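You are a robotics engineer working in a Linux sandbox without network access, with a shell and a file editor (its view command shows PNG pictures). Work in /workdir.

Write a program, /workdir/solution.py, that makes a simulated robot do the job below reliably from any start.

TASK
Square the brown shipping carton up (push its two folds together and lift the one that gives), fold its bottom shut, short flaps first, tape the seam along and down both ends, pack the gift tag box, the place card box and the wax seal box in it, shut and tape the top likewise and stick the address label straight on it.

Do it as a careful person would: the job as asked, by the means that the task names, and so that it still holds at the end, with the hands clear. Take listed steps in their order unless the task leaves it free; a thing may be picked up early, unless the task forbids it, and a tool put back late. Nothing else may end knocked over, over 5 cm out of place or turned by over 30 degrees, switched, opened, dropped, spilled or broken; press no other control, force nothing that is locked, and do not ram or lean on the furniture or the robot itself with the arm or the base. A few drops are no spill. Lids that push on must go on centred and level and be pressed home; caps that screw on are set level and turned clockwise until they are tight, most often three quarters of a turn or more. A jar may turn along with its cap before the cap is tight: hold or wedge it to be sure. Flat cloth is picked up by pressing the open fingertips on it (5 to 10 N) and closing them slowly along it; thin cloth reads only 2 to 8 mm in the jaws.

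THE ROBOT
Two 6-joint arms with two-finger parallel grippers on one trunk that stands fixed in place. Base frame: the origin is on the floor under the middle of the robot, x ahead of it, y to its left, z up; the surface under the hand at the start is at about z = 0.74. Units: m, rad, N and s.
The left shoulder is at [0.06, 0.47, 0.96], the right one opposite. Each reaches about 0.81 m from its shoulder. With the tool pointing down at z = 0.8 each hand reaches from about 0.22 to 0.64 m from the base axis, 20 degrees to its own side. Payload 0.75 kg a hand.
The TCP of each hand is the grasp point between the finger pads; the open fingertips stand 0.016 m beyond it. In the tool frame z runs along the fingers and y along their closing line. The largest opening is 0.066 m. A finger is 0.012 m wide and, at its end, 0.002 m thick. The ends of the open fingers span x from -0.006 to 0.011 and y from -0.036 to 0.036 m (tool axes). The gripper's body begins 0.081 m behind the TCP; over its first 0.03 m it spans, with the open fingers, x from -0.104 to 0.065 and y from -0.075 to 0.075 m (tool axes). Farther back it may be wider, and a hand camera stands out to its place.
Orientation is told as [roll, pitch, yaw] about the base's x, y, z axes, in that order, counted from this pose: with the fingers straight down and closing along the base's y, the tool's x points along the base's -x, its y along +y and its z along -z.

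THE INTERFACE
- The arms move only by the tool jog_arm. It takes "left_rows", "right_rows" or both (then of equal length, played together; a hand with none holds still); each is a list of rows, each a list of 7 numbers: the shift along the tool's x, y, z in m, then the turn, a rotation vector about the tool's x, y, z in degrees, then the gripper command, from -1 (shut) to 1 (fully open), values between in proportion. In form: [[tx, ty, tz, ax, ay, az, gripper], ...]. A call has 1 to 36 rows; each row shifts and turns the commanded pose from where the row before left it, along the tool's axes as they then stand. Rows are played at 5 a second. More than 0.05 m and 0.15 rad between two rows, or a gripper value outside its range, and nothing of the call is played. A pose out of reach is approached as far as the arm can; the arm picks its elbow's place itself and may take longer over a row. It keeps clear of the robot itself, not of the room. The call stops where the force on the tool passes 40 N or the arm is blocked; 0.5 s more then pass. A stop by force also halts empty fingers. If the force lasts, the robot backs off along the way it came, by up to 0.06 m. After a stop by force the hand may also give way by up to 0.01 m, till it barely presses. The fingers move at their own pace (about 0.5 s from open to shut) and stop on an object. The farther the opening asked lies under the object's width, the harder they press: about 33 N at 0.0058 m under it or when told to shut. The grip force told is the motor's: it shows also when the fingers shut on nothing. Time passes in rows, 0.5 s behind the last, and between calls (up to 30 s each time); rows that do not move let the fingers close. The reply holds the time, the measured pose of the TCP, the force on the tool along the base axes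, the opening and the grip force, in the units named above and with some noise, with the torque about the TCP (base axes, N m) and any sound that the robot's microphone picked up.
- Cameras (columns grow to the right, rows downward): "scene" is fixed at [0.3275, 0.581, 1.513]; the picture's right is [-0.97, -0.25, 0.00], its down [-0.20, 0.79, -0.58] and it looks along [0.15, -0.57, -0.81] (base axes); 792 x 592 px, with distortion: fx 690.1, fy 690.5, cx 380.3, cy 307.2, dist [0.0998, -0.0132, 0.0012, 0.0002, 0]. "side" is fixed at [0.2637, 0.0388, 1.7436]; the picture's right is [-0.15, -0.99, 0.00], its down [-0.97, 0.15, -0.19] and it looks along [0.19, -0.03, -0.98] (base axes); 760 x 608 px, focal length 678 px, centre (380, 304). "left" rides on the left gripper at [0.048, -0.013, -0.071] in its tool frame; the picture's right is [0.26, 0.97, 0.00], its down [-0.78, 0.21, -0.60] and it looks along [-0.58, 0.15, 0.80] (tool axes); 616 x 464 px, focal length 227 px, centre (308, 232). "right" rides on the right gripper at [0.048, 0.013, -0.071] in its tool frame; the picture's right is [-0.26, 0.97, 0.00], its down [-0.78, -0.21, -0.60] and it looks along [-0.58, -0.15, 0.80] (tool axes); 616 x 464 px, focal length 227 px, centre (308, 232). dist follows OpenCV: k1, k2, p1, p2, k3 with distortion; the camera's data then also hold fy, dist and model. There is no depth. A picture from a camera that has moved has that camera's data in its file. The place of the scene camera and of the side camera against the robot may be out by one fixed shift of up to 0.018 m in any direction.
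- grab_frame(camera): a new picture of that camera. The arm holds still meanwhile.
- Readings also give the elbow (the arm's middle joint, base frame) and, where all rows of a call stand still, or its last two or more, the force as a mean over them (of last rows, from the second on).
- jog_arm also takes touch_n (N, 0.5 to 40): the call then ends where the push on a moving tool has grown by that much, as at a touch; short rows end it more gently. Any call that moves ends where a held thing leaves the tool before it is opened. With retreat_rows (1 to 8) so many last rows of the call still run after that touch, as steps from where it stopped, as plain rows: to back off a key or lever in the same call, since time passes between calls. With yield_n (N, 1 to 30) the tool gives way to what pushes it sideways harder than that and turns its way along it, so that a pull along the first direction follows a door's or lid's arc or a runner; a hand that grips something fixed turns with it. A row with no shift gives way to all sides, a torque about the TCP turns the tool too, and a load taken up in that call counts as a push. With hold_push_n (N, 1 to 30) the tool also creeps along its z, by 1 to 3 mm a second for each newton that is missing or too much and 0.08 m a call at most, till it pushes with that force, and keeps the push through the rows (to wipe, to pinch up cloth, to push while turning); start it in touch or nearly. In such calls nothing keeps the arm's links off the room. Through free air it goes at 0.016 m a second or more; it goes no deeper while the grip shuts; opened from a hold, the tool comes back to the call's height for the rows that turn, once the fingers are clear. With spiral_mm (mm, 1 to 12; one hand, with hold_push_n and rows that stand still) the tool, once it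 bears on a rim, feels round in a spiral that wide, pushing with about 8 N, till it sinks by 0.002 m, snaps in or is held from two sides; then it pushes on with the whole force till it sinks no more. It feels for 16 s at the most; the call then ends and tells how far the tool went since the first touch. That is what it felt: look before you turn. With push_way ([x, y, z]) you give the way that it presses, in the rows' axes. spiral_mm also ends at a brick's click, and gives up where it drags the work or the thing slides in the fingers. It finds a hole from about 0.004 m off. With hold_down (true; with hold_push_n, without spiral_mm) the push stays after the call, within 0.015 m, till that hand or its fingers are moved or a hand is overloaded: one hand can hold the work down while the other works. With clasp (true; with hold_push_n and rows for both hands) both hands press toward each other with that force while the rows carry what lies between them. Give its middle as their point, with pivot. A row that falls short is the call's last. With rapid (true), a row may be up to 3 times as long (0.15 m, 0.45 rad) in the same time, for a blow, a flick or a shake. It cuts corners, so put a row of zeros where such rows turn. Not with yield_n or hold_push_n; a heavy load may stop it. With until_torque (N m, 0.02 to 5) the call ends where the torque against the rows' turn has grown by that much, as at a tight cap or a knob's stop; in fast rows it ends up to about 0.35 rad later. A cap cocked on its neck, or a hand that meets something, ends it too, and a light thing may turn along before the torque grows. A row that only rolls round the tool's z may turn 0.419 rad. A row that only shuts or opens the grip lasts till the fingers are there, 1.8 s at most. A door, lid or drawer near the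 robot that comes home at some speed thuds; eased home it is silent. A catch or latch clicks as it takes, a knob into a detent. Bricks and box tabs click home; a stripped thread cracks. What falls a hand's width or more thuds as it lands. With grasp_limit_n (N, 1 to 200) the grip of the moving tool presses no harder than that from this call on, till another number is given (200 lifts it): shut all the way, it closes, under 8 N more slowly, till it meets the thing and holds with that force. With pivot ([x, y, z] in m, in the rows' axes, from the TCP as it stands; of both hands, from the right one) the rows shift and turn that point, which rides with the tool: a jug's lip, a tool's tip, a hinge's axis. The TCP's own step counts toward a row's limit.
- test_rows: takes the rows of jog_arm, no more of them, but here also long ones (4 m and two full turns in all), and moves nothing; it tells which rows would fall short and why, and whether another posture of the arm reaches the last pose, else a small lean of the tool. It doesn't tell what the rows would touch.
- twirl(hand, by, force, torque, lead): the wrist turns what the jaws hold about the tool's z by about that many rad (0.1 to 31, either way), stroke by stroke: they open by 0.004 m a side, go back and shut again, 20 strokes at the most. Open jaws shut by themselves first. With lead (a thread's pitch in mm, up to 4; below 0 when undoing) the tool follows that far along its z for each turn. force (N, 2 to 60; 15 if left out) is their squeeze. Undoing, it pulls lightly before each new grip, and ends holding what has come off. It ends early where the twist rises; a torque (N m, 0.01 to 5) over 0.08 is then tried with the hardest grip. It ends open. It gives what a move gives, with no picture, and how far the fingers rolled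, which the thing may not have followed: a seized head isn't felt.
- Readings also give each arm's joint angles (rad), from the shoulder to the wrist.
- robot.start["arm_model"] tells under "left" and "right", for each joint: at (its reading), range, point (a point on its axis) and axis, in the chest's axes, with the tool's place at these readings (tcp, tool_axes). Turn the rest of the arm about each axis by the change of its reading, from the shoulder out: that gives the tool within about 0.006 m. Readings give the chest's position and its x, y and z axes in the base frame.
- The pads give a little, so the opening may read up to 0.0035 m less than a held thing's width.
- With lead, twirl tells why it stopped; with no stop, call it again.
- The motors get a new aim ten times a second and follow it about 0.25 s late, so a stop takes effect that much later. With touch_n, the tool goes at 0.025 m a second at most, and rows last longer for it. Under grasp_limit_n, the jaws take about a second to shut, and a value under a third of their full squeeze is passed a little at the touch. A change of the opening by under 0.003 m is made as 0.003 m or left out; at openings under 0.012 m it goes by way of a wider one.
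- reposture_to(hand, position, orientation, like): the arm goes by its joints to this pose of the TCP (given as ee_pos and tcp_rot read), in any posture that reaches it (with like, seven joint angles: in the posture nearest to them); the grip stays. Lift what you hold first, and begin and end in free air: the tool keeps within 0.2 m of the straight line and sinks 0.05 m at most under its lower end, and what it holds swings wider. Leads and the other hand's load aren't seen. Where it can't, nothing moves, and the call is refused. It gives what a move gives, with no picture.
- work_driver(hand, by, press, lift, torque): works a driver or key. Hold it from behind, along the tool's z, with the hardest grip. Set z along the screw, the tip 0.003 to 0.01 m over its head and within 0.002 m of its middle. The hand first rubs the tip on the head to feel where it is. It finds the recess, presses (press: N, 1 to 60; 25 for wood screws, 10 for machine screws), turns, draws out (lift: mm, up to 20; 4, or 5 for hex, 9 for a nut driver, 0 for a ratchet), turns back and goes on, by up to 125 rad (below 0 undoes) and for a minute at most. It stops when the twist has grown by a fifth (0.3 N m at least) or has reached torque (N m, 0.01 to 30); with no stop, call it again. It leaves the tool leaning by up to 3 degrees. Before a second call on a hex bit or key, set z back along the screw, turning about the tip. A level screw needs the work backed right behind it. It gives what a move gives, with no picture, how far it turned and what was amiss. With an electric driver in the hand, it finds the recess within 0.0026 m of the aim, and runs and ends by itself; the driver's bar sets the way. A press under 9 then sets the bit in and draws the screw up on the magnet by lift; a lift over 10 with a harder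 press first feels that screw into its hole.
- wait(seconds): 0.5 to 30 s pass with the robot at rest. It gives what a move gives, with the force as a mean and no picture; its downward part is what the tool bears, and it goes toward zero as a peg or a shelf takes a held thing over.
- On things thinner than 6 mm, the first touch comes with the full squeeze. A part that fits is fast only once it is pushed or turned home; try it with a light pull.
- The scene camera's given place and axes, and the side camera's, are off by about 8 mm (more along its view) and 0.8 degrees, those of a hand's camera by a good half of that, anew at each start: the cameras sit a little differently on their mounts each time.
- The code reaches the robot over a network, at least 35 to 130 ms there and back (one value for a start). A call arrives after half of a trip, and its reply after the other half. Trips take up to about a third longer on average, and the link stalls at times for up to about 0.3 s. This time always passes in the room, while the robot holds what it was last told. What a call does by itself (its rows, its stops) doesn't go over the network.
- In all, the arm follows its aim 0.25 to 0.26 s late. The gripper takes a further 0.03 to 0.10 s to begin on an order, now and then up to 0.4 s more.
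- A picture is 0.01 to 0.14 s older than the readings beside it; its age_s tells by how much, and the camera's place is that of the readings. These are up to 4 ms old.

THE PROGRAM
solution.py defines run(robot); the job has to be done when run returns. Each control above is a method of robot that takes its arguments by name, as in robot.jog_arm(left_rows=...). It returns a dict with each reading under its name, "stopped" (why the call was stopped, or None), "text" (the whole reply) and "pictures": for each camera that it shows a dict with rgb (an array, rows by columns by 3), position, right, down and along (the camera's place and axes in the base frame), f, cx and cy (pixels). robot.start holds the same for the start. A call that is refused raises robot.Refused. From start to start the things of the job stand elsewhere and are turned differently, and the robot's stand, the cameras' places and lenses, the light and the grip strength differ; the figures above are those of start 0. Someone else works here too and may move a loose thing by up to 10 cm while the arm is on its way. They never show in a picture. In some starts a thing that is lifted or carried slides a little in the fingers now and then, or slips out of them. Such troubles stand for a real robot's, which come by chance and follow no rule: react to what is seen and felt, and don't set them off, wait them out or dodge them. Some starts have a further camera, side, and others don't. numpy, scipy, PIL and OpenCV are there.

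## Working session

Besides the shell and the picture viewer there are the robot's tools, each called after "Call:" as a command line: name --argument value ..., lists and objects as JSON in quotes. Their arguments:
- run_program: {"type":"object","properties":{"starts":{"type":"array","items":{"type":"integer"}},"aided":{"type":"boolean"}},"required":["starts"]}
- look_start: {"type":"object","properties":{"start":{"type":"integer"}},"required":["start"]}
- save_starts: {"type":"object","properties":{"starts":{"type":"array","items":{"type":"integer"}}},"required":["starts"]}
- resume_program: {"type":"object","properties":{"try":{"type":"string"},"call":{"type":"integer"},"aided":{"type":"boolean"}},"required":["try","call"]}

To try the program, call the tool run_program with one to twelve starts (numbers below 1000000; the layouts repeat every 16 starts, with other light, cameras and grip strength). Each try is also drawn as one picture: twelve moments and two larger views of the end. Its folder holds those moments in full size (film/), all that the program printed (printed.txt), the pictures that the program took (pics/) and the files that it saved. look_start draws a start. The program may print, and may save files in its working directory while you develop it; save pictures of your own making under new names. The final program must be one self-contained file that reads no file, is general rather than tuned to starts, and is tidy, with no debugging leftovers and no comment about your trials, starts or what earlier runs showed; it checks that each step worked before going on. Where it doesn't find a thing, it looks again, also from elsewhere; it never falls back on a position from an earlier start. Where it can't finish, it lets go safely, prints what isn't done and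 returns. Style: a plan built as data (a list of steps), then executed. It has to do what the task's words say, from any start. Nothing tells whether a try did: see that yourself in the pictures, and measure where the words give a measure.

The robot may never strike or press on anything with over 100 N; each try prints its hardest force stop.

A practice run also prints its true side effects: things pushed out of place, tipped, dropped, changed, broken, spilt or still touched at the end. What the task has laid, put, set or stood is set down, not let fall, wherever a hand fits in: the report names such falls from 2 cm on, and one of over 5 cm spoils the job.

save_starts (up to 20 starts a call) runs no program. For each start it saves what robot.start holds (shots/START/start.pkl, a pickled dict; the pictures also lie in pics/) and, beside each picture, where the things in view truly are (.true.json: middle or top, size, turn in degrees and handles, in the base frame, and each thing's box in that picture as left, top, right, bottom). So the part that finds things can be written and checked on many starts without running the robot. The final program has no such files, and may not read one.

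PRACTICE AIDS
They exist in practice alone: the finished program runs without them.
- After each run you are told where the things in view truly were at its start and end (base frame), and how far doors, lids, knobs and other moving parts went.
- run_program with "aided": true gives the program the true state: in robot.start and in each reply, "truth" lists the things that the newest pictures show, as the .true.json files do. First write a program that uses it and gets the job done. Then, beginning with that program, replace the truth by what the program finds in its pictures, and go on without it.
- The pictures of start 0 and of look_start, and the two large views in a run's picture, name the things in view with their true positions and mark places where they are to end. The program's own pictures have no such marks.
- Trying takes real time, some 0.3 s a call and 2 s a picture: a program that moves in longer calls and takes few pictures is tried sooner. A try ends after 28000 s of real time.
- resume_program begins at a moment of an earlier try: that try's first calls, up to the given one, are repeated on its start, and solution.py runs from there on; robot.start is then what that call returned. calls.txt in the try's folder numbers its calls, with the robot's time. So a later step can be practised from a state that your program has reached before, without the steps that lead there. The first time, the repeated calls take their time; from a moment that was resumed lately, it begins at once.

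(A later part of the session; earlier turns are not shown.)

```bash
cd /workdir; cat src/a_geo.py src/c_rig.py
```

```text
from contextlib import suppress
from itertools import product

import cv2
import numpy as np
from scipy.ndimage import map_coordinates
from scipy.optimize import least_squares
from scipy.spatial.transform import Rotation

# ---------------------------------------------------------------- geometry

EX, EY, EZ = np.eye(3)
TABLE = 0.74
rad, deg = np.radians, np.degrees
norm = np.linalg.norm


class Trouble(Exception):
    """A step did not come off."""


def vec(*a):
    return np.array(a, float)


def unit(v):
    v = np.asarray(v, float)
    return v / norm(v)


def rot(v):
    """Rotation matrix of a rotation vector."""
    t = norm(v)
    if t < 1e-12:
        return np.eye(3)
    x, y, z = np.asarray(v) / t
    k = np.array([[0, -z, y], [z, 0, -x], [-y, x, 0]])
    return np.eye(3) + np.sin(t) * k + (1 - np.cos(t)) * k @ k


def rotvec(R):
    return Rotation.from_matrix(R).as_rotvec()


def wrap(a, period=2 * np.pi):
    return (a + period / 2) % period - period / 2


def heading(a):
    return vec(np.cos(a), np.sin(a), 0)


def aim(z, x):
    """Axes whose z is as given and whose x lies as near as it can to the given one."""
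    z = unit(z)
    x = unit(x - z * (z @ np.asarray(x, float)))
    return np.column_stack([x, np.cross(z, x), z])


class Pose:
    """A place and axes; pose @ pose chains them, pose(points) maps points outward. The pose of a hand may also tell
    with what force the hand is to push there."""
    push = np.zeros(3)

    def __init__(self, p=(0, 0, 0), R=np.eye(3)):
        self.p, self.R = np.array(p, float), np.array(R, float)

    def __matmul__(self, other):
        return Pose(self.p + self.R @ other.p, self.R @ other.R)

    def __call__(self, points):
        return np.asarray(points, float) @ self.R.T + self.p

    def __add__(self, shift):
        return Pose(self.p + shift, self.R)

    def inv(self):
        return Pose(-self.R.T @ self.p, self.R.T)

    def pushing(self, force):
        pose = Pose(self.p, self.R)
        pose.push = np.array(force, float)
        return pose

    def toward(self, other, t):
        pose = Pose(self.p + t * (other.p - self.p), self.R @ rot(t * rotvec(self.R.T @ other.R)))
        return pose.pushing(self.push + t * (other.push - self.push))

    def gap(self, other):
        return norm(other.p - self.p), norm(rotvec(self.R.T @ other.R))


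# ---------------------------------------------------------------- the arms' kinematics

SIDE = {"left": 1, "right": -1}
Q_LOW = vec(-3.054, -1.815, 0.035, -3.054, -1.832, -3.054)
Q_HIGH = vec(3.054, 1.221, 3.106, 3.054, 2.199, 3.054)
UPPER, CRANK, FORE, HAND = np.hypot(0.3, 0.06), np.arctan2(0.06, 0.3), 0.3, 0.2
DOWN = np.diag([-1.0, 1.0, -1.0])
FLANGE = np.array([[0, 0, 1], [0, 1, 0], [-1, 0, 0.0]])
TIP = vec(0.004, 0, 0.016)


def shoulder(hand):
    return vec(0.06, 0.47 * SIDE[hand], 0.96)


def chain(hand, q):
    """Points on the six joint axes, the axes and the pose of the TCP."""
    s, base = SIDE[hand], shoulder(hand)
    R1 = rot(-s * q[0] * EZ)
    elbow = base + R1 @ rot(q[1] * EY) @ vec(0.06, 0, 0.3)
    R3 = R1 @ rot((q[1] + q[2] - np.pi / 2) * EY)
    wrist = elbow + FORE * R3[:, 0]
    R4 = R3 @ rot(-s * q[3] * EX)
    R6 = R4 @ rot(q[4] * EY) @ rot(-s * q[5] * EX)
    axes = [-s * EZ, R1[:, 1], R1[:, 1], -s * R3[:, 0], R4[:, 1], -s * R6[:, 0]]
    points = [base, base, elbow, wrist, wrist, wrist]
    return np.array(points), np.array(axes), Pose(wrist + HAND * R6[:, 0], R6 @ FLANGE)


def forward(hand, q):
    return chain(hand, q)[2]


def solutions(hand, p, R):
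    """The two elbow-up sets of joint angles for places and axes of the TCP; the arm is stretched for those out of reach."""
    s, w = SIDE[hand], p - HAND * R[..., 2] - shoulder(hand)
    bend = np.arccos(np.clip(((w * w).sum(-1) - UPPER ** 2 - FORE ** 2) / (2 * UPPER * FORE), -1, 1))
    turn = np.arctan2(w[..., 1], w[..., 0])
    upper = np.arctan2(np.hypot(w[..., 0], w[..., 1]), w[..., 2]) - np.arctan2(FORE * np.sin(bend), UPPER + FORE * np.cos(bend))
    out, up = np.sin(upper + bend), np.cos(upper + bend)
    x, y, z = np.moveaxis(R @ FLANGE.T, (-2, -1), (0, 1))
    radial, across = x * np.cos(turn) + y * np.sin(turn), y * np.cos(turn) - x * np.sin(turn)
    along, over = radial * out + z * up, z * out - radial * up
    return np.array([np.stack([-s * turn, upper - CRANK, bend + CRANK, -s * np.arctan2(k * across[0], -k * over[0]),
                               k * np.arccos(np.clip(along[0], -1, 1)), -s * np.arctan2(k * along[1], k * along[2])], -1) for k in (1, -1)])


def inverse(hand, pose, near):
    """The joint angles for a pose, the nearest to `near` first; limits are not checked."""
    return sorted(solutions(hand, pose.p, pose.R), key=lambda q: np.abs(q - near)[3:].sum())


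# ---------------------------------------------------------------- moving the arms

LAG = rad(vec(0.1, 0.8, 0.48, 0.25, 0.27, 0.2))         # how far friction keeps each joint behind its command
DROOP = rad(vec(0, 0.21, 0.3, 1.6, 1.6, 1.6))           # how far each joint sinks for 1 N m of the arm's own weight
GIVE = rad(vec(0.76, 0.18, 0.16, 0.85, 0.16, 3.0))      # how far each joint gives to 1 N m from outside
STRETCHED = vec(-9, -9, CRANK + 0.1, -9, -9, -9)
ERROR_SPREAD = np.r_[rad(vec(0.8, 0.5, 0.5, 3, 2, 3)), 0.012, 0.012, 0.002, [0.0035] * 3, [rad(0.5)] * 3]


def read_pose(reply, hand):
    return Pose(reply[hand + "_ee_pos"], Rotation.from_euler("xyz", reply[hand + "_tcp_rot"]).as_matrix() @ DOWN)


def grip_for(opening):
    return float(np.clip((opening - 0.002) / 0.032 - 1, -1, 1))


def tips_at(point, R):
    """The pose of the TCP that puts the middle of the fingertips at a point."""
    return Pose(point - R @ TIP, R)


class Arm:
    """One arm: how its true pose differs from its readings, and what to command to reach a true pose."""

    def __init__(self, hand, start):
        self.hand, self.side = hand, SIDE[hand]
        self.error = np.zeros(15)                       # joint offsets, shift of the base, shift and turn of the camera
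        self.sightings = []
        self.command = read_pose(start, hand)
        self.mount = self.command.inv() @ camera_pose(start["pictures"][hand])
        self.read(start)
        self.aim = self.q.copy()                        # the joint readings that the last row was meant to give
        self.trend, self.bias, self.adrift = np.zeros(6), np.zeros(6), False
        self.grip, self.push, self.point = 1.0, np.zeros(3), TIP
        self.carried, self.hold, self.grasp, self.pinching = None, Pose(), None, False
        self.held, self.load = [], (0.0, np.zeros(3))   # the blocks of what it carries; their mass and its place

    def read(self, reply):
        rough = np.delete(reply[self.hand + "_joint angles"], 2)
        self.q = inverse(self.hand, read_pose(reply, self.hand), rough)[0]
        self.opening = reply[self.hand + "_finger_gap"]
        self.force = vec(*reply[self.hand + "_wrist_force"])

    def true(self, q, error=None):
        error = self.error if error is None else error
        return forward(self.hand, q + error[:6]) + error[6:9]

    def eye(self, error=None):
        error = self.error if error is None else error
        return Pose(self.mount.p + error[9:12], rot(error[12:]) @ self.mount.R)

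    @property
    def pose(self):
        return self.true(self.q)

    @property
    def goal(self):
        return self.true(self.aim).pushing(self.push)

    @property
    def miss(self):
        return self.pose(self.point) - self.goal(self.point)

    def postures(self, pose, near, margin=0.06):
        """The joint readings that give a true pose, the nearest to `near` first."""
        found = [q - self.error[:6] for q in inverse(self.hand, pose + -self.error[6:9], near + self.error[:6])]
        return [q for q in found if (q > Q_LOW + margin).all() and (q < Q_HIGH - margin).all() and q[2] > CRANK + 0.15]

    def trace(self, path, q):
        """The joint readings along a path of true poses from q on, or None where the arm can't follow it."""
        track = [q]
        for pose in path:
            found = self.postures(pose, track[-1])
            if not found or np.abs(found[0] - track[-1]).max() > 1.5:
                return None
            track.append(found[0])
        return track[1:]

    def bend(self, path, point, slack):
        """Smooth joint readings, clear of the joints' ends, that keep a point of the hand on a path of poses and let the
        hand's axes give way where they must; slack is the matrix of how far they may turn. Returns them and the worst
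        turn, as a multiple of the slack."""
        count, weight, best = len(path), np.linalg.inv(slack), (None, np.inf)
        low, high = np.maximum(Q_LOW + 0.2, STRETCHED + 0.48), Q_HIGH - 0.2
        smooth = np.kron(np.diff(np.eye(count), axis=0), np.eye(6)) / 0.35
        for q in inverse(self.hand, path[count // 2], self.aim):
            track = np.tile(q, (count, 1))
            for _ in range(30):
                outside = np.clip(track, low, high) - track
                normal = smooth.T @ smooth + np.diag(1e3 * (outside != 0).ravel() + 1.0)
                pull, misses = 1e3 * outside.ravel() - smooth.T @ smooth @ track.ravel(), []
                for k, pose in enumerate(path):
                    points, axes, tcp = chain(self.hand, track[k] + self.error[:6])
                    rates = np.vstack([np.cross(axes, tcp(point) - points).T / 0.001, weight @ axes.T])
                    misses.append(np.r_[(pose(point) - tcp(point) - self.error[6:9]) / 0.001, weight @ rotvec(pose.R @ tcp.R.T)])
                    normal[6 * k:6 * k + 6, 6 * k:6 * k + 6] += rates.T @ rates
                    pull[6 * k:6 * k + 6] += rates.T @ misses[-1]
                step = np.linalg.solve(normal, pull).reshape(count, 6)
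                track = track + step / np.maximum(1, np.abs(step).max(1, keepdims=True) / 0.25)
                if np.abs(step).max() < 0.004:
                    break
            best = min(best, (track, np.abs(misses).max()), key=lambda b: b[1])
        return best

    def ease(self, q):
        """How far, in rad, the arm is from its joints' ends, from full stretch and from a straight wrist."""
        ends = np.minimum(q - Q_LOW, Q_HIGH - q).min(-1)
        return np.min([ends, 0.6 * (q[..., 2] - CRANK - 0.1), np.abs(q[..., 4]), np.abs(q[..., 4] + self.error[4])], 0)

    def sag(self, q):
        """How far the joints give under the arm's own weight, the load and the push that is asked for."""
        points, axes, tcp = chain(self.hand, q)

        def torque(at, force, joints=6):
            return (np.cross(at - points, force) * axes).sum(1) * (np.arange(6) < joints)

        weight = -9.81 * EZ
        own = torque(points[2], 0.7 * weight, 2) + torque(points[3], 0.5 * weight, 3) + torque(tcp((-0.015, 0, -0.12)), 0.3 * weight)
        return DROOP * own + GIVE * (torque(tcp(self.load[1]), self.load[0] * weight) - torque(tcp(self.point), self.push)) + self.bias

    def ask(self, q):
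        """What to command for the joints to come to rest at q."""
        self.trend = np.clip(self.trend + (q - self.aim) / rad(0.12), -1, 1)
        return np.clip(q - self.sag(q) + LAG * self.trend, np.maximum(Q_LOW + 0.01, STRETCHED), Q_HIGH - 0.01)

    def row(self, q, push):
        self.push = push
        command = forward(self.hand, self.ask(q))
        step = self.command.inv() @ command
        shift, turn = step.p, rotvec(step.R)
        shift, turn = shift * min(1, 0.0495 / (norm(shift) + 1e-12)), turn * min(1, 0.149 / (norm(turn) + 1e-12))
        self.command, self.aim = self.command @ Pose(shift, rot(turn)), q
        return [float(x) for x in (*shift, *deg(turn), self.grip)]

    def calibrate(self, q, pose, information):
        """Takes in one sighting of the camera's true pose at the joint readings q."""
        floor = np.diag([0.0005 ** 2] * 3 + [0.002 ** 2] * 3)
        weight = np.linalg.cholesky(np.linalg.inv(np.linalg.inv(information) + floor)).T
        self.sightings.append((q, pose, weight))

        def misses(x):
            out = []
            for q, seen, weight in self.sightings:
                eye = self.true(q, x * ERROR_SPREAD) @ self.eye(x * ERROR_SPREAD)
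                out.append(weight @ np.r_[seen.p - eye.p, rotvec(seen.R @ eye.R.T)])
            return np.concatenate(out)

        fit = least_squares(lambda x: np.r_[misses(x), x], self.error / ERROR_SPREAD, loss="soft_l1", f_scale=2.0)
        self.error = fit.x * ERROR_SPREAD
        return np.abs(misses(fit.x)).max()


class Rig:
    """Both arms and all cameras, in the frame in which the mat lies where it was first seen."""

    def __init__(self, robot):
        self.robot, self.reply = robot, robot.start
        self.arms = {hand: Arm(hand, robot.start) for hand in SIDE}
        self.left, self.right = self.arms["left"], self.arms["right"]
        self.fixed = {name: camera_pose(p) for name, p in robot.start["pictures"].items() if name not in SIDE}
        self.white = {name: vec(5.45, 0, 0.02) for name in robot.start["pictures"]}
        self.mat = None

    def call(self, control, **arguments):
        self.reply = getattr(self.robot, control)(**arguments)
        for arm in self.arms.values():
            arm.read(self.reply)
        return self.reply

    def look(self, name):
        picture = self.robot.grab_frame(camera=name)["pictures"][name]
        if name in self.fixed:
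            return View(name, picture, self.fixed[name], self.white[name])
        arm = self.arms[name]
        q = inverse(name, camera_pose(picture) @ arm.mount.inv(), arm.q)[0]
        view = View(name, picture, arm.true(q) @ arm.eye(), self.white[name])
        view.q = q
        return view

    def play(self, tracks, **options):
        """Plays tracks ({arm: [(q, push), ...]}) together, a row for each entry."""
        count = max(len(track) for track in tracks.values())
        for first in range(0, count, 36):
            rows = {arm.hand + "_rows": [arm.row(*track[min(k, len(track) - 1)]) for k in range(first, min(count, first + 36))]
                    for arm, track in tracks.items()}
            reply = self.call("jog_arm", **rows, **options)
            if reply["stopped"] or "out of reach" in reply["text"]:
                for arm in tracks:
                    arm.aim, arm.push, arm.adrift = arm.q.copy(), np.zeros(3), True
                    arm.command = forward(arm.hand, arm.q if reply["stopped"] else arm.ask(arm.q))
                raise Trouble("a move was cut short: " + (reply["stopped"] or "out of reach"))

    def glide(self, tracks, speed=np.inf, **options):
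        """Plays tracks together, with more rows between their entries where one would be too long or too fast."""
        fine = {arm: [] for arm in tracks}
        for k in range(max(len(track) for track in tracks.values())):
            ends = {arm: (fine[arm][-1] if k else (arm.aim, arm.push), track[min(k, len(track) - 1)]) for arm, track in tracks.items()}
            parts = max(max(joint_rows(arm, a[0], b[0], speed), int(np.ceil(norm(b[1] - a[1]) / 5))) for arm, (a, b) in ends.items())
            for arm, (a, b) in ends.items():
                fine[arm] += [(a[0] + (b[0] - a[0]) * t, a[1] + (b[1] - a[1]) * t) for t in np.arange(1, parts + 1) / parts]
        self.play(fine, **options)

    def move(self, goals, speed=0.2, **options):
        """Straight lines through one or more true poses ({arm: pose or [pose, ...]}), the hands keeping pace."""
        goals = {arm: [arm.goal] + (goal if isinstance(goal, list) else [goal]) for arm, goal in goals.items()}
        paths = {arm: [] for arm in goals}
        for k in range(1, max(len(goal) for goal in goals.values())):
            ends = {arm: (goal[min(k - 1, len(goal) - 1)], goal[min(k, len(goal) - 1)]) for arm, goal in goals.items()}
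            parts = max(1, *(int(np.ceil(max(d, a / 4) * 5 / speed - 1e-6)) for d, a in (p.gap(q) for p, q in ends.values())))
            for arm, (a, b) in ends.items():
                paths[arm] += [a.toward(b, (j + 1) / parts) for j in range(parts)]
        tracks = {arm: arm.trace(path, arm.aim) for arm, path in paths.items()}
        if None in tracks.values():
            raise Trouble("a hand can't follow its path")
        self.glide({arm: list(zip(tracks[arm], (pose.push for pose in paths[arm]))) for arm in paths}, **options)

    def swing(self, routes):
        """Goes by the joints through free air ({arm: [q, ...]})."""
        self.glide({arm: [(q, np.zeros(3)) for q in route] for arm, route in routes.items()})

    def sync(self, arm, q):
        """Goes by the joints to q, and leaves the commanded pose known exactly."""
        arm.push = np.zeros(3)
        command = forward(arm.hand, arm.ask(q))
        try:
            self.call("reposture_to", hand=arm.hand, position=command.p.tolist(), like=np.insert(q, 2, 0).tolist(),
                      orientation=Rotation.from_matrix(command.R @ DOWN).as_euler("xyz").tolist())
            arm.command, arm.aim, arm.adrift = command, q, False
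        except self.robot.Refused:
            self.swing({arm: [q]})

    def stay(self, arms, rows=1, **options):
        self.play({arm: [(arm.aim, arm.push)] * rows for arm in arms}, **options)

    def settle(self, *arms):
        """In free air: learns by how much the joints have missed their aim, and makes up for it."""
        for arm in arms:
            miss = arm.q - arm.aim
            arm.bias += miss * np.where(miss * arm.trend < 0, 1.0, 0.7)
            arm.trend = np.where(np.abs(miss) > rad(0.15), -np.sign(miss), arm.trend)
        self.stay(arms)

    def grip(self, arm, opening, rows=3, **options):
        arm.grip = grip_for(opening)
        self.stay([arm], rows, **options)


def joint_rows(arm, a, b, speed):
    """How many rows a straight move of the joints takes."""
    poses = [forward(arm.hand, a + (b - a) * t) for t in np.linspace(0, 1, 5 if np.abs(b - a).max() > 0.3 else 2)]
    rate = max(max(d / 0.044, turn / 0.135) for d, turn in (p.gap(q) for p, q in zip(poses, poses[1:]))) * (len(poses) - 1)
    pace = max(norm(poses[-1](arm.point) - poses[0](arm.point)), poses[0].gap(poses[-1])[1] / 4) * 5 / speed
    return max(1, int(np.ceil(max(rate, pace, np.abs(b - a).max() / 0.25))))


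# ---------------------------------------------------------------- calibration

# camera's place from the mat's middle (y to the hand's own side), height over the table, and the wrist's roll
SIGHTINGS = [(-0.13, 0.22, 0.36, 0.6), (-0.04, 0.14, 0.27, 2.3), (-0.17, 0.05, 0.27, 1.2), (-0.2, 0.15, 0.24, -0.8),
             (-0.02, 0.25, 0.30, -1.9), (-0.12, 0.1, 0.33, -0.2), (-0.1, 0.2, 0.3, 1.7)]


def parked(arm):
    return vec(0.25, -0.45, 1.75, 0, 1.75, 0.25)


def gaze(arm, eye, target, roll):
    """Joint readings that put the hand's camera at `eye`, looking at `target`, with the wrist rolled about so."""
    poses = [Pose(eye, aim(target - eye, heading(a))) @ arm.eye().inv() for a in np.arange(0, 2 * np.pi, 0.2)]
    found = [q for pose in poses for q in arm.postures(pose, arm.aim, 0.15) if q[2] > 0.55 and q[4] > 0.25 and abs(q[3]) < 1.4]
    return min(found, key=lambda q: abs(q[5] - roll), default=None)


def calibrate(rig):
    for arm in rig.arms.values():
        rig.sync(arm, parked(arm))
    views = [rig.look(name) for name in rig.fixed]
    rig.mat = find_mat(views)
    if rig.mat is None:
        raise Trouble("the mat is not to be seen")
    for view in views:
        if align_to_mat(view, rig.mat, 0.012, 0.015, (25, 12, 6, 3, 2)) is not None:
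            rig.fixed[view.name] = view.pose
        rig.white[view.name] = table_white(view, rig.mat)
    for arm in rig.arms.values():
        for x, y, z, roll in SIGHTINGS:
            q = gaze(arm, rig.mat + vec(x, y * arm.side, z), rig.mat + vec(-0.02, 0.03 * arm.side, 0), roll)
            if q is None:
                continue
            rig.sync(arm, q)
            view = rig.look(arm.hand)
            information = align_to_mat(view, rig.mat, 0.02, 0.06, (45, 25, 12, 6, 3, 2))
            if information is not None and view.grid_marks > 50:
                rig.white[arm.hand] = table_white(view, rig.mat)
                worst = arm.calibrate(view.q, view.pose, information)
                if len(arm.sightings) >= 5 and worst < 4:
                    break
        rig.sync(arm, parked(arm))
        if len(arm.sightings) < 3:
            raise Trouble(f"the {arm.hand} hand's camera can't be set against the mat")
```

```bash
cd /workdir; cat src/d_models.py src/e_shapes.py
```

```text
# ---------------------------------------------------------------- colours

def is_card(f):
    return (f[..., 1] < -0.05) & (f[..., 1] > -0.33) & (f[..., 2] > 0.08) & (f[..., 2] - f[..., 1] > 0.2)


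def is_tape(f):
    return (f[..., 2] > 0.42) & (f[..., 1] < -0.12) & (f[..., 2] > -1.25 * f[..., 1])


def is_carton(f):
    return is_card(f) | is_tape(f)


def is_red(f):
    return (f[..., 1] < -0.33) & (f[..., 2] < -0.4 * f[..., 1]) & (f[..., 2] > -0.08)


def is_amber(f):
    return (f[..., 1] < -0.15) & (f[..., 2] > 0.28) & (f[..., 2] > -1.1 * f[..., 1])


def is_dark(f):
    return (f[..., 0] < -0.45) & (np.abs(f[..., 1]) < 0.13) & (f[..., 2] < 0.08) & (f[..., 2] > -0.3)


def is_white(f):
    return (f[..., 0] > -0.3) & (np.abs(f[..., 1]) < 0.1) & (np.abs(f[..., 2]) < 0.12)


def tint(f, hue):
    """How strongly a colour shows that hue: about 1 on it, 0 on grey and on other hues."""
    along, across = f[..., 1:] @ hue / (hue @ hue), f[..., 1:] @ (hue[::-1] * (1, -1)) / (hue @ hue)
    return np.maximum(0, along - 2 * np.maximum(0, np.abs(across) - 0.12 * along))


def red_edge(inner, outer):
    return is_red(inner) & ~is_red(outer)


def amber_edge(inner, outer):
    return is_amber(inner) & (outer[..., 2] - outer[..., 1] < 0.6 * (inner[..., 2] - inner[..., 1]))


def card_edge(inner, outer):
    return is_carton(inner) & ((outer[..., 2] - outer[..., 1] < 0.16) | ((outer[..., 1] < -0.36) & ~is_tape(outer)))


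def dark_edge(inner, outer):
    return is_dark(inner) & ((outer[..., 0] - inner[..., 0] > 0.4) | (np.abs(outer[..., 1]) > 0.2))


def white_edge(inner, outer):
    return is_white(inner) & ((inner[..., 0] - outer[..., 0] > 0.35) | (norm(outer[..., 1:] - inner[..., 1:], axis=-1) > 0.15))


# ---------------------------------------------------------------- fitting models to pictures

CORNERS = np.array([[x, y, z] for x in (-1, 1) for y in (-1, 1) for z in (-1, 1)], float)
NEAR, WIDE = (0.01, 0.005, 0.003), (0.02, 0.01, 0.005, 0.003)       # how far edges are sought, round by round


def span(x, y, z):
    """The block, a pose and half sizes, between so much and so much on each axis."""
    low, high = np.array([x, y, z], float).T
    return Pose((low + high) / 2), (high - low) / 2


def placed(pose, blocks):
    return [(pose @ p, half) for p, half in blocks]


def corners(blocks):
    return [pose(CORNERS * half) for pose, half in blocks]


def surface(blocks, step):
    """Points spread over the middle planes of flat blocks."""
    def spread(half):
        return np.linspace(-half + 0.003, half - 0.003, max(2, round(2 * half / step)))

    return np.vstack([pose(table_grid(spread(half[0]), spread(half[1]), 0).reshape(-1, 3)) for pose, half in blocks])


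def drum(radius, *heights):
    """The corners of a disc or a cylinder about the z axis."""
    return np.array([radius * heading(a) + z * EZ for z in heights for a in np.arange(0, 2 * np.pi, np.pi / 16)])


def level(x):
    """The frame on the table at x[:2], turned by x[2]."""
    return Pose(vec(x[0], x[1], TABLE), rot(x[2] * EZ))


def outline(view, solids, step):
    """Points on the outline that convex solids show together. Each lies between two of their corners, counted through
    all solids: returns these, how far between them, and the place and the outward normal in the picture."""
    mask, ends, parts, first = view.hidden.copy(), [np.zeros((0, 2), int)], [np.zeros(0)], 0
    for solid in solids:
        if view.depth(solid).min() > 0.005:
            hull = view.cover(solid, mask)
            hull = np.r_[hull, hull[0]]
            way = np.r_[0, np.cumsum(norm(np.diff(solid[hull], axis=0), axis=1))]
            edge, part = np.divmod(np.interp(np.arange(step / 2, way[-1], step), way, np.arange(len(hull))), 1)
            ends.append(first + np.column_stack([hull[edge.astype(int)], hull[edge.astype(int) + 1]]))
            parts.append(part)
        first += len(solid)
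    ends, parts, points = np.vstack(ends), np.concatenate(parts)[:, None], np.vstack(solids)
    a, b = points[ends[:, 0]], points[ends[:, 1]]
    uv = view.project(a + parts * (b - a))
    along = view.project(a + (parts + 0.01) * (b - a)) - uv
    n = along[:, ::-1] * (1, -1) / (norm(along, axis=1, keepdims=True) + 1e-12)
    free = view.inside(uv, 4) & (view.sample(uv + 2 * n, mask) + view.sample(uv + 4 * n, mask) + view.sample(uv - 3 * n, view.hidden) == 0)
    return ends[free], parts[free], uv[free], n[free]


def edge_marks(view, uv, n, reach, gate):
    """Which of these edge points are found in the picture, and where. gate(inner, outer) tells an edge by its colours."""
    d, f, seen = view.profile(uv, n, reach + 2.5, view.stack)
    seen &= view.sample(uv[:, None] + d[None, :, None] * n[:, None], view.hidden) == 0
    good = gate(f[:, :-10, :3], f[:, 10:, :3]) & seen[:, :-10] & seen[:, 10:]
    slope = norm(f[:, 6:-4, 3:] - f[:, 4:-6, 3:], axis=-1)
    off, height = peak(d[5:-5], slope * good / (1 + (d[5:-5] / (1.5 * reach)) ** 2))
    return height > 4, uv + off[:, None] * n


def fit_outline(views, model, x0, spread, reaches, step):
    """Fits model(x), a list of (gate, convex solids), to the views. Returns x and the share of its outline that was found."""
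    x, spread, marks = np.array(x0, float), np.asarray(spread) + 1e-6, []

    def misses(x):
        points = [np.vstack(solids) for _, solids in model(x)]
        return np.concatenate([((view.project(points[k][ends[:, 0]] * (1 - parts) + points[k][ends[:, 1]] * parts) - uv) * n).sum(1) / px
                               for view, k, ends, parts, uv, n, px in marks])

    for reach in reaches:
        marks, offered = [], 8
        for k, (gate, solids) in enumerate(model(x)):
            for view in views:
                ends, parts, uv, n = outline(view, solids, step)
                if len(ends):
                    px = float(np.clip(round(reach * view.f[0] / np.median(view.depth(np.vstack(solids)[ends[:, 0]]))), 2, 30))
                    found, uv = edge_marks(view, uv, n, px, gate)
                    marks.append((view, k, ends[found], parts[found], uv[found], n[found], max(0.6, px / 5)))
                    offered += len(ends)
        if sum(len(mark[2]) for mark in marks) < 8:
            return np.array(x0, float), 0.0
        x = x0 + least_squares(lambda y: np.r_[0.6 * soften(misses(x0 + y * spread)), y], (x - x0) / spread, max_nfev=15).x * spread
    return x, np.sum(np.abs(misses(x)) < 1.5) / offered


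def agreement(views, test, points):
    """For each point, the mean over the views of: 1 where its colour passes the test, 0 where it is unseen, else -0.3."""
    total = 0
    for view in views:
        if test not in view.maps:
            view.maps[test] = cv2.GaussianBlur(np.float32((1.3 * test(view.stack[..., :3]) - 0.3) * (view.hidden == 0)), (0, 0), 1.5)
        uv = view.project(points)
        total = total + view.sample(uv, view.maps[test]) * view.inside(uv) * (view.depth(points) > 0.02)
    return total / len(views)


def search(views, patches, places, yaws):
    """For each yaw, the score and the place and yaw near it at which patches, [(colour test, points)], fall best on their colours."""
    def best(places, yaw):
        scores = np.mean([agreement(views, test, places[:, None] + points @ rot(yaw * EZ).T).mean(1) for test, points in patches], 0)
        return scores.max(), np.r_[places[scores.argmax(), :2], yaw]

    for score, x in sorted((best(places, yaw) for yaw in yaws), key=lambda found: -found[0])[:6]:
        for size in (1, 0.5, 0.25):
            shifts = np.arange(-2, 3) * 0.008 * size
            near = table_grid(x[0] + shifts, x[1] + shifts, TABLE).reshape(-1, 3)
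            score, x = max((best(near, x[2] + k * rad(6) * size) for k in (0, -1, 1)), key=lambda found: found[0])
        yield score, x


def find(views, guesses, places):
    """Looks for a thing, in any of the guessed states, at these places. Returns the best fit and its support."""
    found = [(score, guess.at(x)) for guess in guesses for score, x in search(views, guess.patches(), places, guess.yaws)]
    return max((thing.fitted(views, WIDE) for _, thing in sorted(found, key=lambda f: -f[0])[:6]), key=lambda fit: fit[1])


# ---------------------------------------------------------------- the carton

LENGTH, WIDTH, HEIGHT, CARD, FLAP = 0.21, 0.15, 0.091, 0.0035, 0.076
END, SQUARE = LENGTH / 2 + CARD, np.pi / 2


def carton_blocks(pose, shear, flaps):
    """The carton's walls and flaps. Its frame lies in the middle of the first wall's inner face: x toward the second
    wall, y along the creases, z into the carton. shear is 90 degrees when square; flaps[end][wall] is 0 for a flap in
    line with its wall and 90 degrees for a shut one."""
    side = WIDTH * vec(np.cos(shear), 0, np.sin(shear))
    creases = [-LENGTH / 2 * EX, LENGTH / 2 * EX, LENGTH / 2 * EX + side, -LENGTH / 2 * EX + side]
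    blocks = []
    for k in range(4):
        a, b = creases[k], creases[(k + 1) % 4]
        x = unit(b - a)
        z = vec(-x[2], 0, x[0])
        wall = pose @ Pose((a + b) / 2 - CARD / 2 * z, np.column_stack([x, EY, z]))
        wide, high = (LENGTH / 2, HEIGHT / 2) if k % 2 == 0 else (WIDTH / 2, HEIGHT / 2 - 0.004)
        blocks.append((wall, vec(wide, high, CARD / 2)))
        for end, sign in enumerate((-1, 1)):
            flap = wall @ Pose(sign * high * EY, rot(sign * flaps[end][k] * EX)) @ Pose(sign * FLAP / 2 * EY)
            blocks.append((flap, vec(wide - (0.002 if k % 2 == 0 else 0.005), FLAP / 2, CARD / 2)))
    return blocks


class Carton:
    """Where and how the carton is. It is "lying" on a long wall, "upturned" on its top flaps, "tipped" on a long wall
    with its bottom shut, or "upright". x holds its place, the heading of its length, its shear and the angles of the four
    flaps that are toward the robot or up: lower or near, right, upper or far, and left."""
    name, yaws = "carton", rad(np.arange(-130, -29, 20))

    def __init__(self, stance, x):
        self.stance, self.x = stance, np.r_[x, np.zeros(8 - len(x))]
        self.shear, self.flaps = self.x[3], self.x[4:]
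        self.level = level(self.x)                      # on the table, under the lower wall's or the carton's middle
        self.u, self.w = self.level.R[:, 0], self.level.R[:, 1]
        rim = HEIGHT + (FLAP if stance == "upturned" else CARD / 2)
        self.top = self.level.p + (rim + CARD / 2) * EZ
        if stance in ("lying", "tipped"):
            self.pose = self.level + CARD * EZ
        else:
            half = WIDTH / 2 * vec(np.cos(self.shear), np.sin(self.shear), 0)
            self.pose = self.level @ Pose((rim - HEIGHT / 2) * EZ - half, rot(-SQUARE * EX))

    def at(self, x):
        return Carton(self.stance, np.r_[x[:3], self.x[3:]])

    def sheared(self, degrees):
        return Carton(self.stance, np.r_[self.x[:3], rad(degrees), self.flaps])

    def folded(self, *degrees):
        return Carton(self.stance, np.r_[self.x[:4], rad(degrees)])

    def blocks(self):
        return carton_blocks(self.pose, self.shear, [self.flaps, [SQUARE * (self.stance in ("tipped", "upright"))] * 4])

    def patches(self):
        return [(is_carton, self.level.inv()(surface(self.blocks(), 0.04)))]

    def feet(self):
        """The points on its near side that have to be over the table."""
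        return self.level([(k * 0.07, {"lying": -0.125, "tipped": -0.09}.get(self.stance, -0.06), 0) for k in (-1, 1)])

    def hinge(self, k):
        """Standing: the frame in the middle of a flap's crease, with x into the carton and z up."""
        wall, half = self.blocks()[3 * k]
        return Pose(wall(-half[1] * EY), aim(EZ, wall.R[:, 2]))

    def fitted(self, views, reaches=NEAR):
        """The carton near this one whose outline fits the views best, and how much of its outline was found."""
        loose = np.where(self.flaps > rad(80), 0.01, np.where(self.flaps > rad(20), 0.2, 0.06))
        x, support = fit_outline(views, lambda x: [(card_edge, corners(Carton(self.stance, x).blocks()))], self.x,
                                 np.r_[0.01, 0.01, 0.1, 0.1 if self.shear > rad(8) else 0.02, loose], reaches, 0.008)
        return Carton(self.stance, x), support


# ---------------------------------------------------------------- the other things

class Kind:
    """A rigid thing's parts with the gates of their edges, its patches of colour, its blocks, how high its frame lies and
    how surely so, the yaws at which it is sought, its width in the fingers and its mass."""

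    def __init__(self, parts=(), patches=(), blocks=(), height=0.0, loose=0.001, yaws=range(0, 360, 20), width=0.0, mass=0.0):
        self.parts, self.patches, self.blocks, self.height, self.loose = parts, patches, list(blocks), height, loose
        self.yaws, self.width, self.mass = rad(yaws), width, mass


def box_kind(size, hue):
    def is_tinted(f):
        return tint(f, vec(*hue)) > 0.4

    def tinted_edge(inner, outer):
        return tint(inner, vec(*hue)) > 0.2 + 1.5 * tint(outer, vec(*hue))

    block = (Pose(), vec(*size) / 2)
    filling = np.vstack([surface([(Pose(z * EZ), block[1] - 0.003)], 0.012) for z in (-0.008, 0.008)])
    return Kind([(tinted_edge, corners([block]))], [(is_tinted, filling)], [block], size[2] / 2 + 0.005, 0.004,
                range(0, 180, 30), size[0] - 0.002, 0.05)


# The gun's frame lies in the middle of its roll, with x toward its nose, y away from its roller and z up as it lies.
ROLLER, ROLLER_RADIUS = vec(0.104, -0.06, 0), 0.0125
HANDLE = span((-0.186, -0.059), (-0.0375, -0.0178), (-0.0135, 0.0135))
GUN = Kind([(red_edge, [drum(0.038, 0.0255)]), (red_edge, corners([HANDLE])), (amber_edge, [drum(0.0538, -0.0255, 0.0255)])],
           [(is_red, drum(0.022, 0.0255)[::4]), (is_red, surface([HANDLE], 0.016))],
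           [(Pose(R=rot(rad(a) * EZ)), vec(0.05, 0.021, 0.029)) for a in range(0, 180, 45)]
           + [HANDLE, (Pose((0.025, -0.032, 0), rot(rad(-7.3) * EZ)), vec(0.08, 0.02, 0.029)), (Pose(ROLLER), vec(0.012, 0.012, 0.029))],
           0.029, width=0.021, mass=0.4)

# The feeder's frame lies on the table, with y from the label's free end toward the feeder's back.
HOUSING, SHEET = span((-0.0595, 0.0595), (-0.049, 0.058), (0, 0.074)), span((-0.025, 0.025), (-0.083, -0.007), (0.0754, 0.0756))
FEEDER = Kind([(dark_edge, corners([HOUSING])), (white_edge, corners([SHEET]))],
              [(is_dark, np.array([(x, y, 0.074) for x in (-0.042, 0, 0.042) for y in (-0.03, 0.008, 0.04) if x or y > 0])),
               (is_white, surface([span((-0.018, 0.018), (-0.046, -0.012), (0.0755, 0.0755))], 0.012))], [HOUSING, SHEET])
NOTHING = Kind()
BOXES = ("gift tag box", "place card box", "wax seal box")
KINDS = {"tape gun": GUN, "label feeder": FEEDER, "board": Kind(blocks=[span((-0.11, 0.11), (-0.11, 0.11), (0, 0.008))]),
         "label": Kind([(white_edge, corners([(Pose(), SHEET[1])]))]),
         "gift tag box": box_kind((0.05, 0.085, 0.032), (-0.25, -0.13)), "place card box": box_kind((0.054, 0.1, 0.03), (0.35, -0.41)),
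         "wax seal box": box_kind((0.045, 0.06, 0.036), (0.45, 0.5))}


class Thing:
    """A thing of a kind at a pose."""

    def __init__(self, name, pose=Pose()):
        self.name, self.pose, self.yaws = name, pose, KINDS[name].yaws
        self.x = np.r_[pose.p[:2], np.arctan2(pose.R[1, 0], pose.R[0, 0])]
        self.level = level(self.x)

    def at(self, x):
        return Thing(self.name, level(x) + KINDS[self.name].height * EZ)

    def blocks(self):
        return placed(self.pose, KINDS[self.name].blocks)

    def patches(self):
        return [(test, points + KINDS[self.name].height * EZ) for test, points in KINDS[self.name].patches]

    def fitted(self, views, reaches=NEAR, spread=None):
        """The thing near this one whose outline fits the views best, and how much of its outline was found."""
        def moved(x):
            return self.pose @ Pose(x[:3], rot(x[3:]))

        kind = KINDS[self.name]
        x, support = fit_outline(views, lambda x: [(gate, [moved(x)(solid) for solid in solids]) for gate, solids in kind.parts],
                                 np.zeros(6), (0.01, 0.01, kind.loose, 0, 0, 0.2) if spread is None else spread, reaches, 0.005)
        return Thing(self.name, moved(x)), support
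# ---------------------------------------------------------------- the shapes of the arms

def hand_blocks(opening):
    fingers = [span(x, sorted((k * opening / 2, k * (opening / 2 + thick))), z) for k in (-1, 1) for x, thick, z in (
        ((-0.002, 0.009), 0.003, (0.008, 0.016)), ((-0.007, 0.014), 0.009, (-0.006, 0.008)),
        ((-0.015, 0.021), 0.017, (-0.026, -0.006)), ((-0.027, 0.033), 0.028, (-0.07, -0.026)))]
    return fingers + [span((-0.03, 0.045), (-0.075, 0.075), (-0.1, -0.07)), span((0.035, 0.062), (-0.025, 0.025), (-0.09, -0.068)),
                      span((-0.105, -0.03), (-0.022, 0.022), (-0.14, -0.095)), span((-0.035, 0.035), (-0.04, 0.04), (-0.225, -0.1))]


def hand_points():
    """Points on the outside of the hand. The fingers taper, so only the rear corners of their blocks count."""
    solids = corners(hand_blocks(0.02))
    return np.vstack([TIP] + [solid[::2] for solid in solids[:8]] + solids[8:] + [(a[::2] + a[1::2]) / 2 for a in solids[8:]])


def arm_blocks(arm, q):
    """The hand with what it holds, the forearm and the upper arm at these joint readings."""
    points, axes, tcp = chain(arm.hand, q + arm.error[:6])
    links = [(Pose((a + b) / 2, aim(b - a, axes[1])), vec(0.032, 0.03, norm(b - a) / 2)) for a, b in (points[2:4], points[1:3])]
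    return placed(Pose(arm.error[6:9]), placed(tcp, hand_blocks(0.034 + 0.032 * arm.grip) + arm.held) + links)


def clearance(some, others):
    """A lower bound on the distance between two lists of blocks; below 0 where they overlap."""
    (pa, Ra, ha), (pb, Rb, hb) = ((np.array([p.p for p, _ in blocks]), np.array([p.R.T for p, _ in blocks]),
                                   np.array([half for _, half in blocks])) for blocks in (some, others))
    Ra, Rb = np.broadcast_arrays(Ra[:, None], Rb[None])
    crossed = np.cross(Ra[:, :, :, None], Rb[:, :, None]).reshape(*Ra.shape[:2], 9, 3)
    length = norm(crossed, axis=-1, keepdims=True)
    axes = np.concatenate([Ra, Rb, np.where(length > 1e-3, crossed / (length + 1e-12), EZ)], 2)
    reach = ((np.abs(axes @ Ra.swapaxes(2, 3)) * ha[:, None, None]).sum(-1)
             + (np.abs(axes @ Rb.swapaxes(2, 3)) * hb[None, :, None]).sum(-1))
    return (np.abs((axes * (pb[None] - pa[:, None])[:, :, None]).sum(-1)) - reach).max(-1).min()
```

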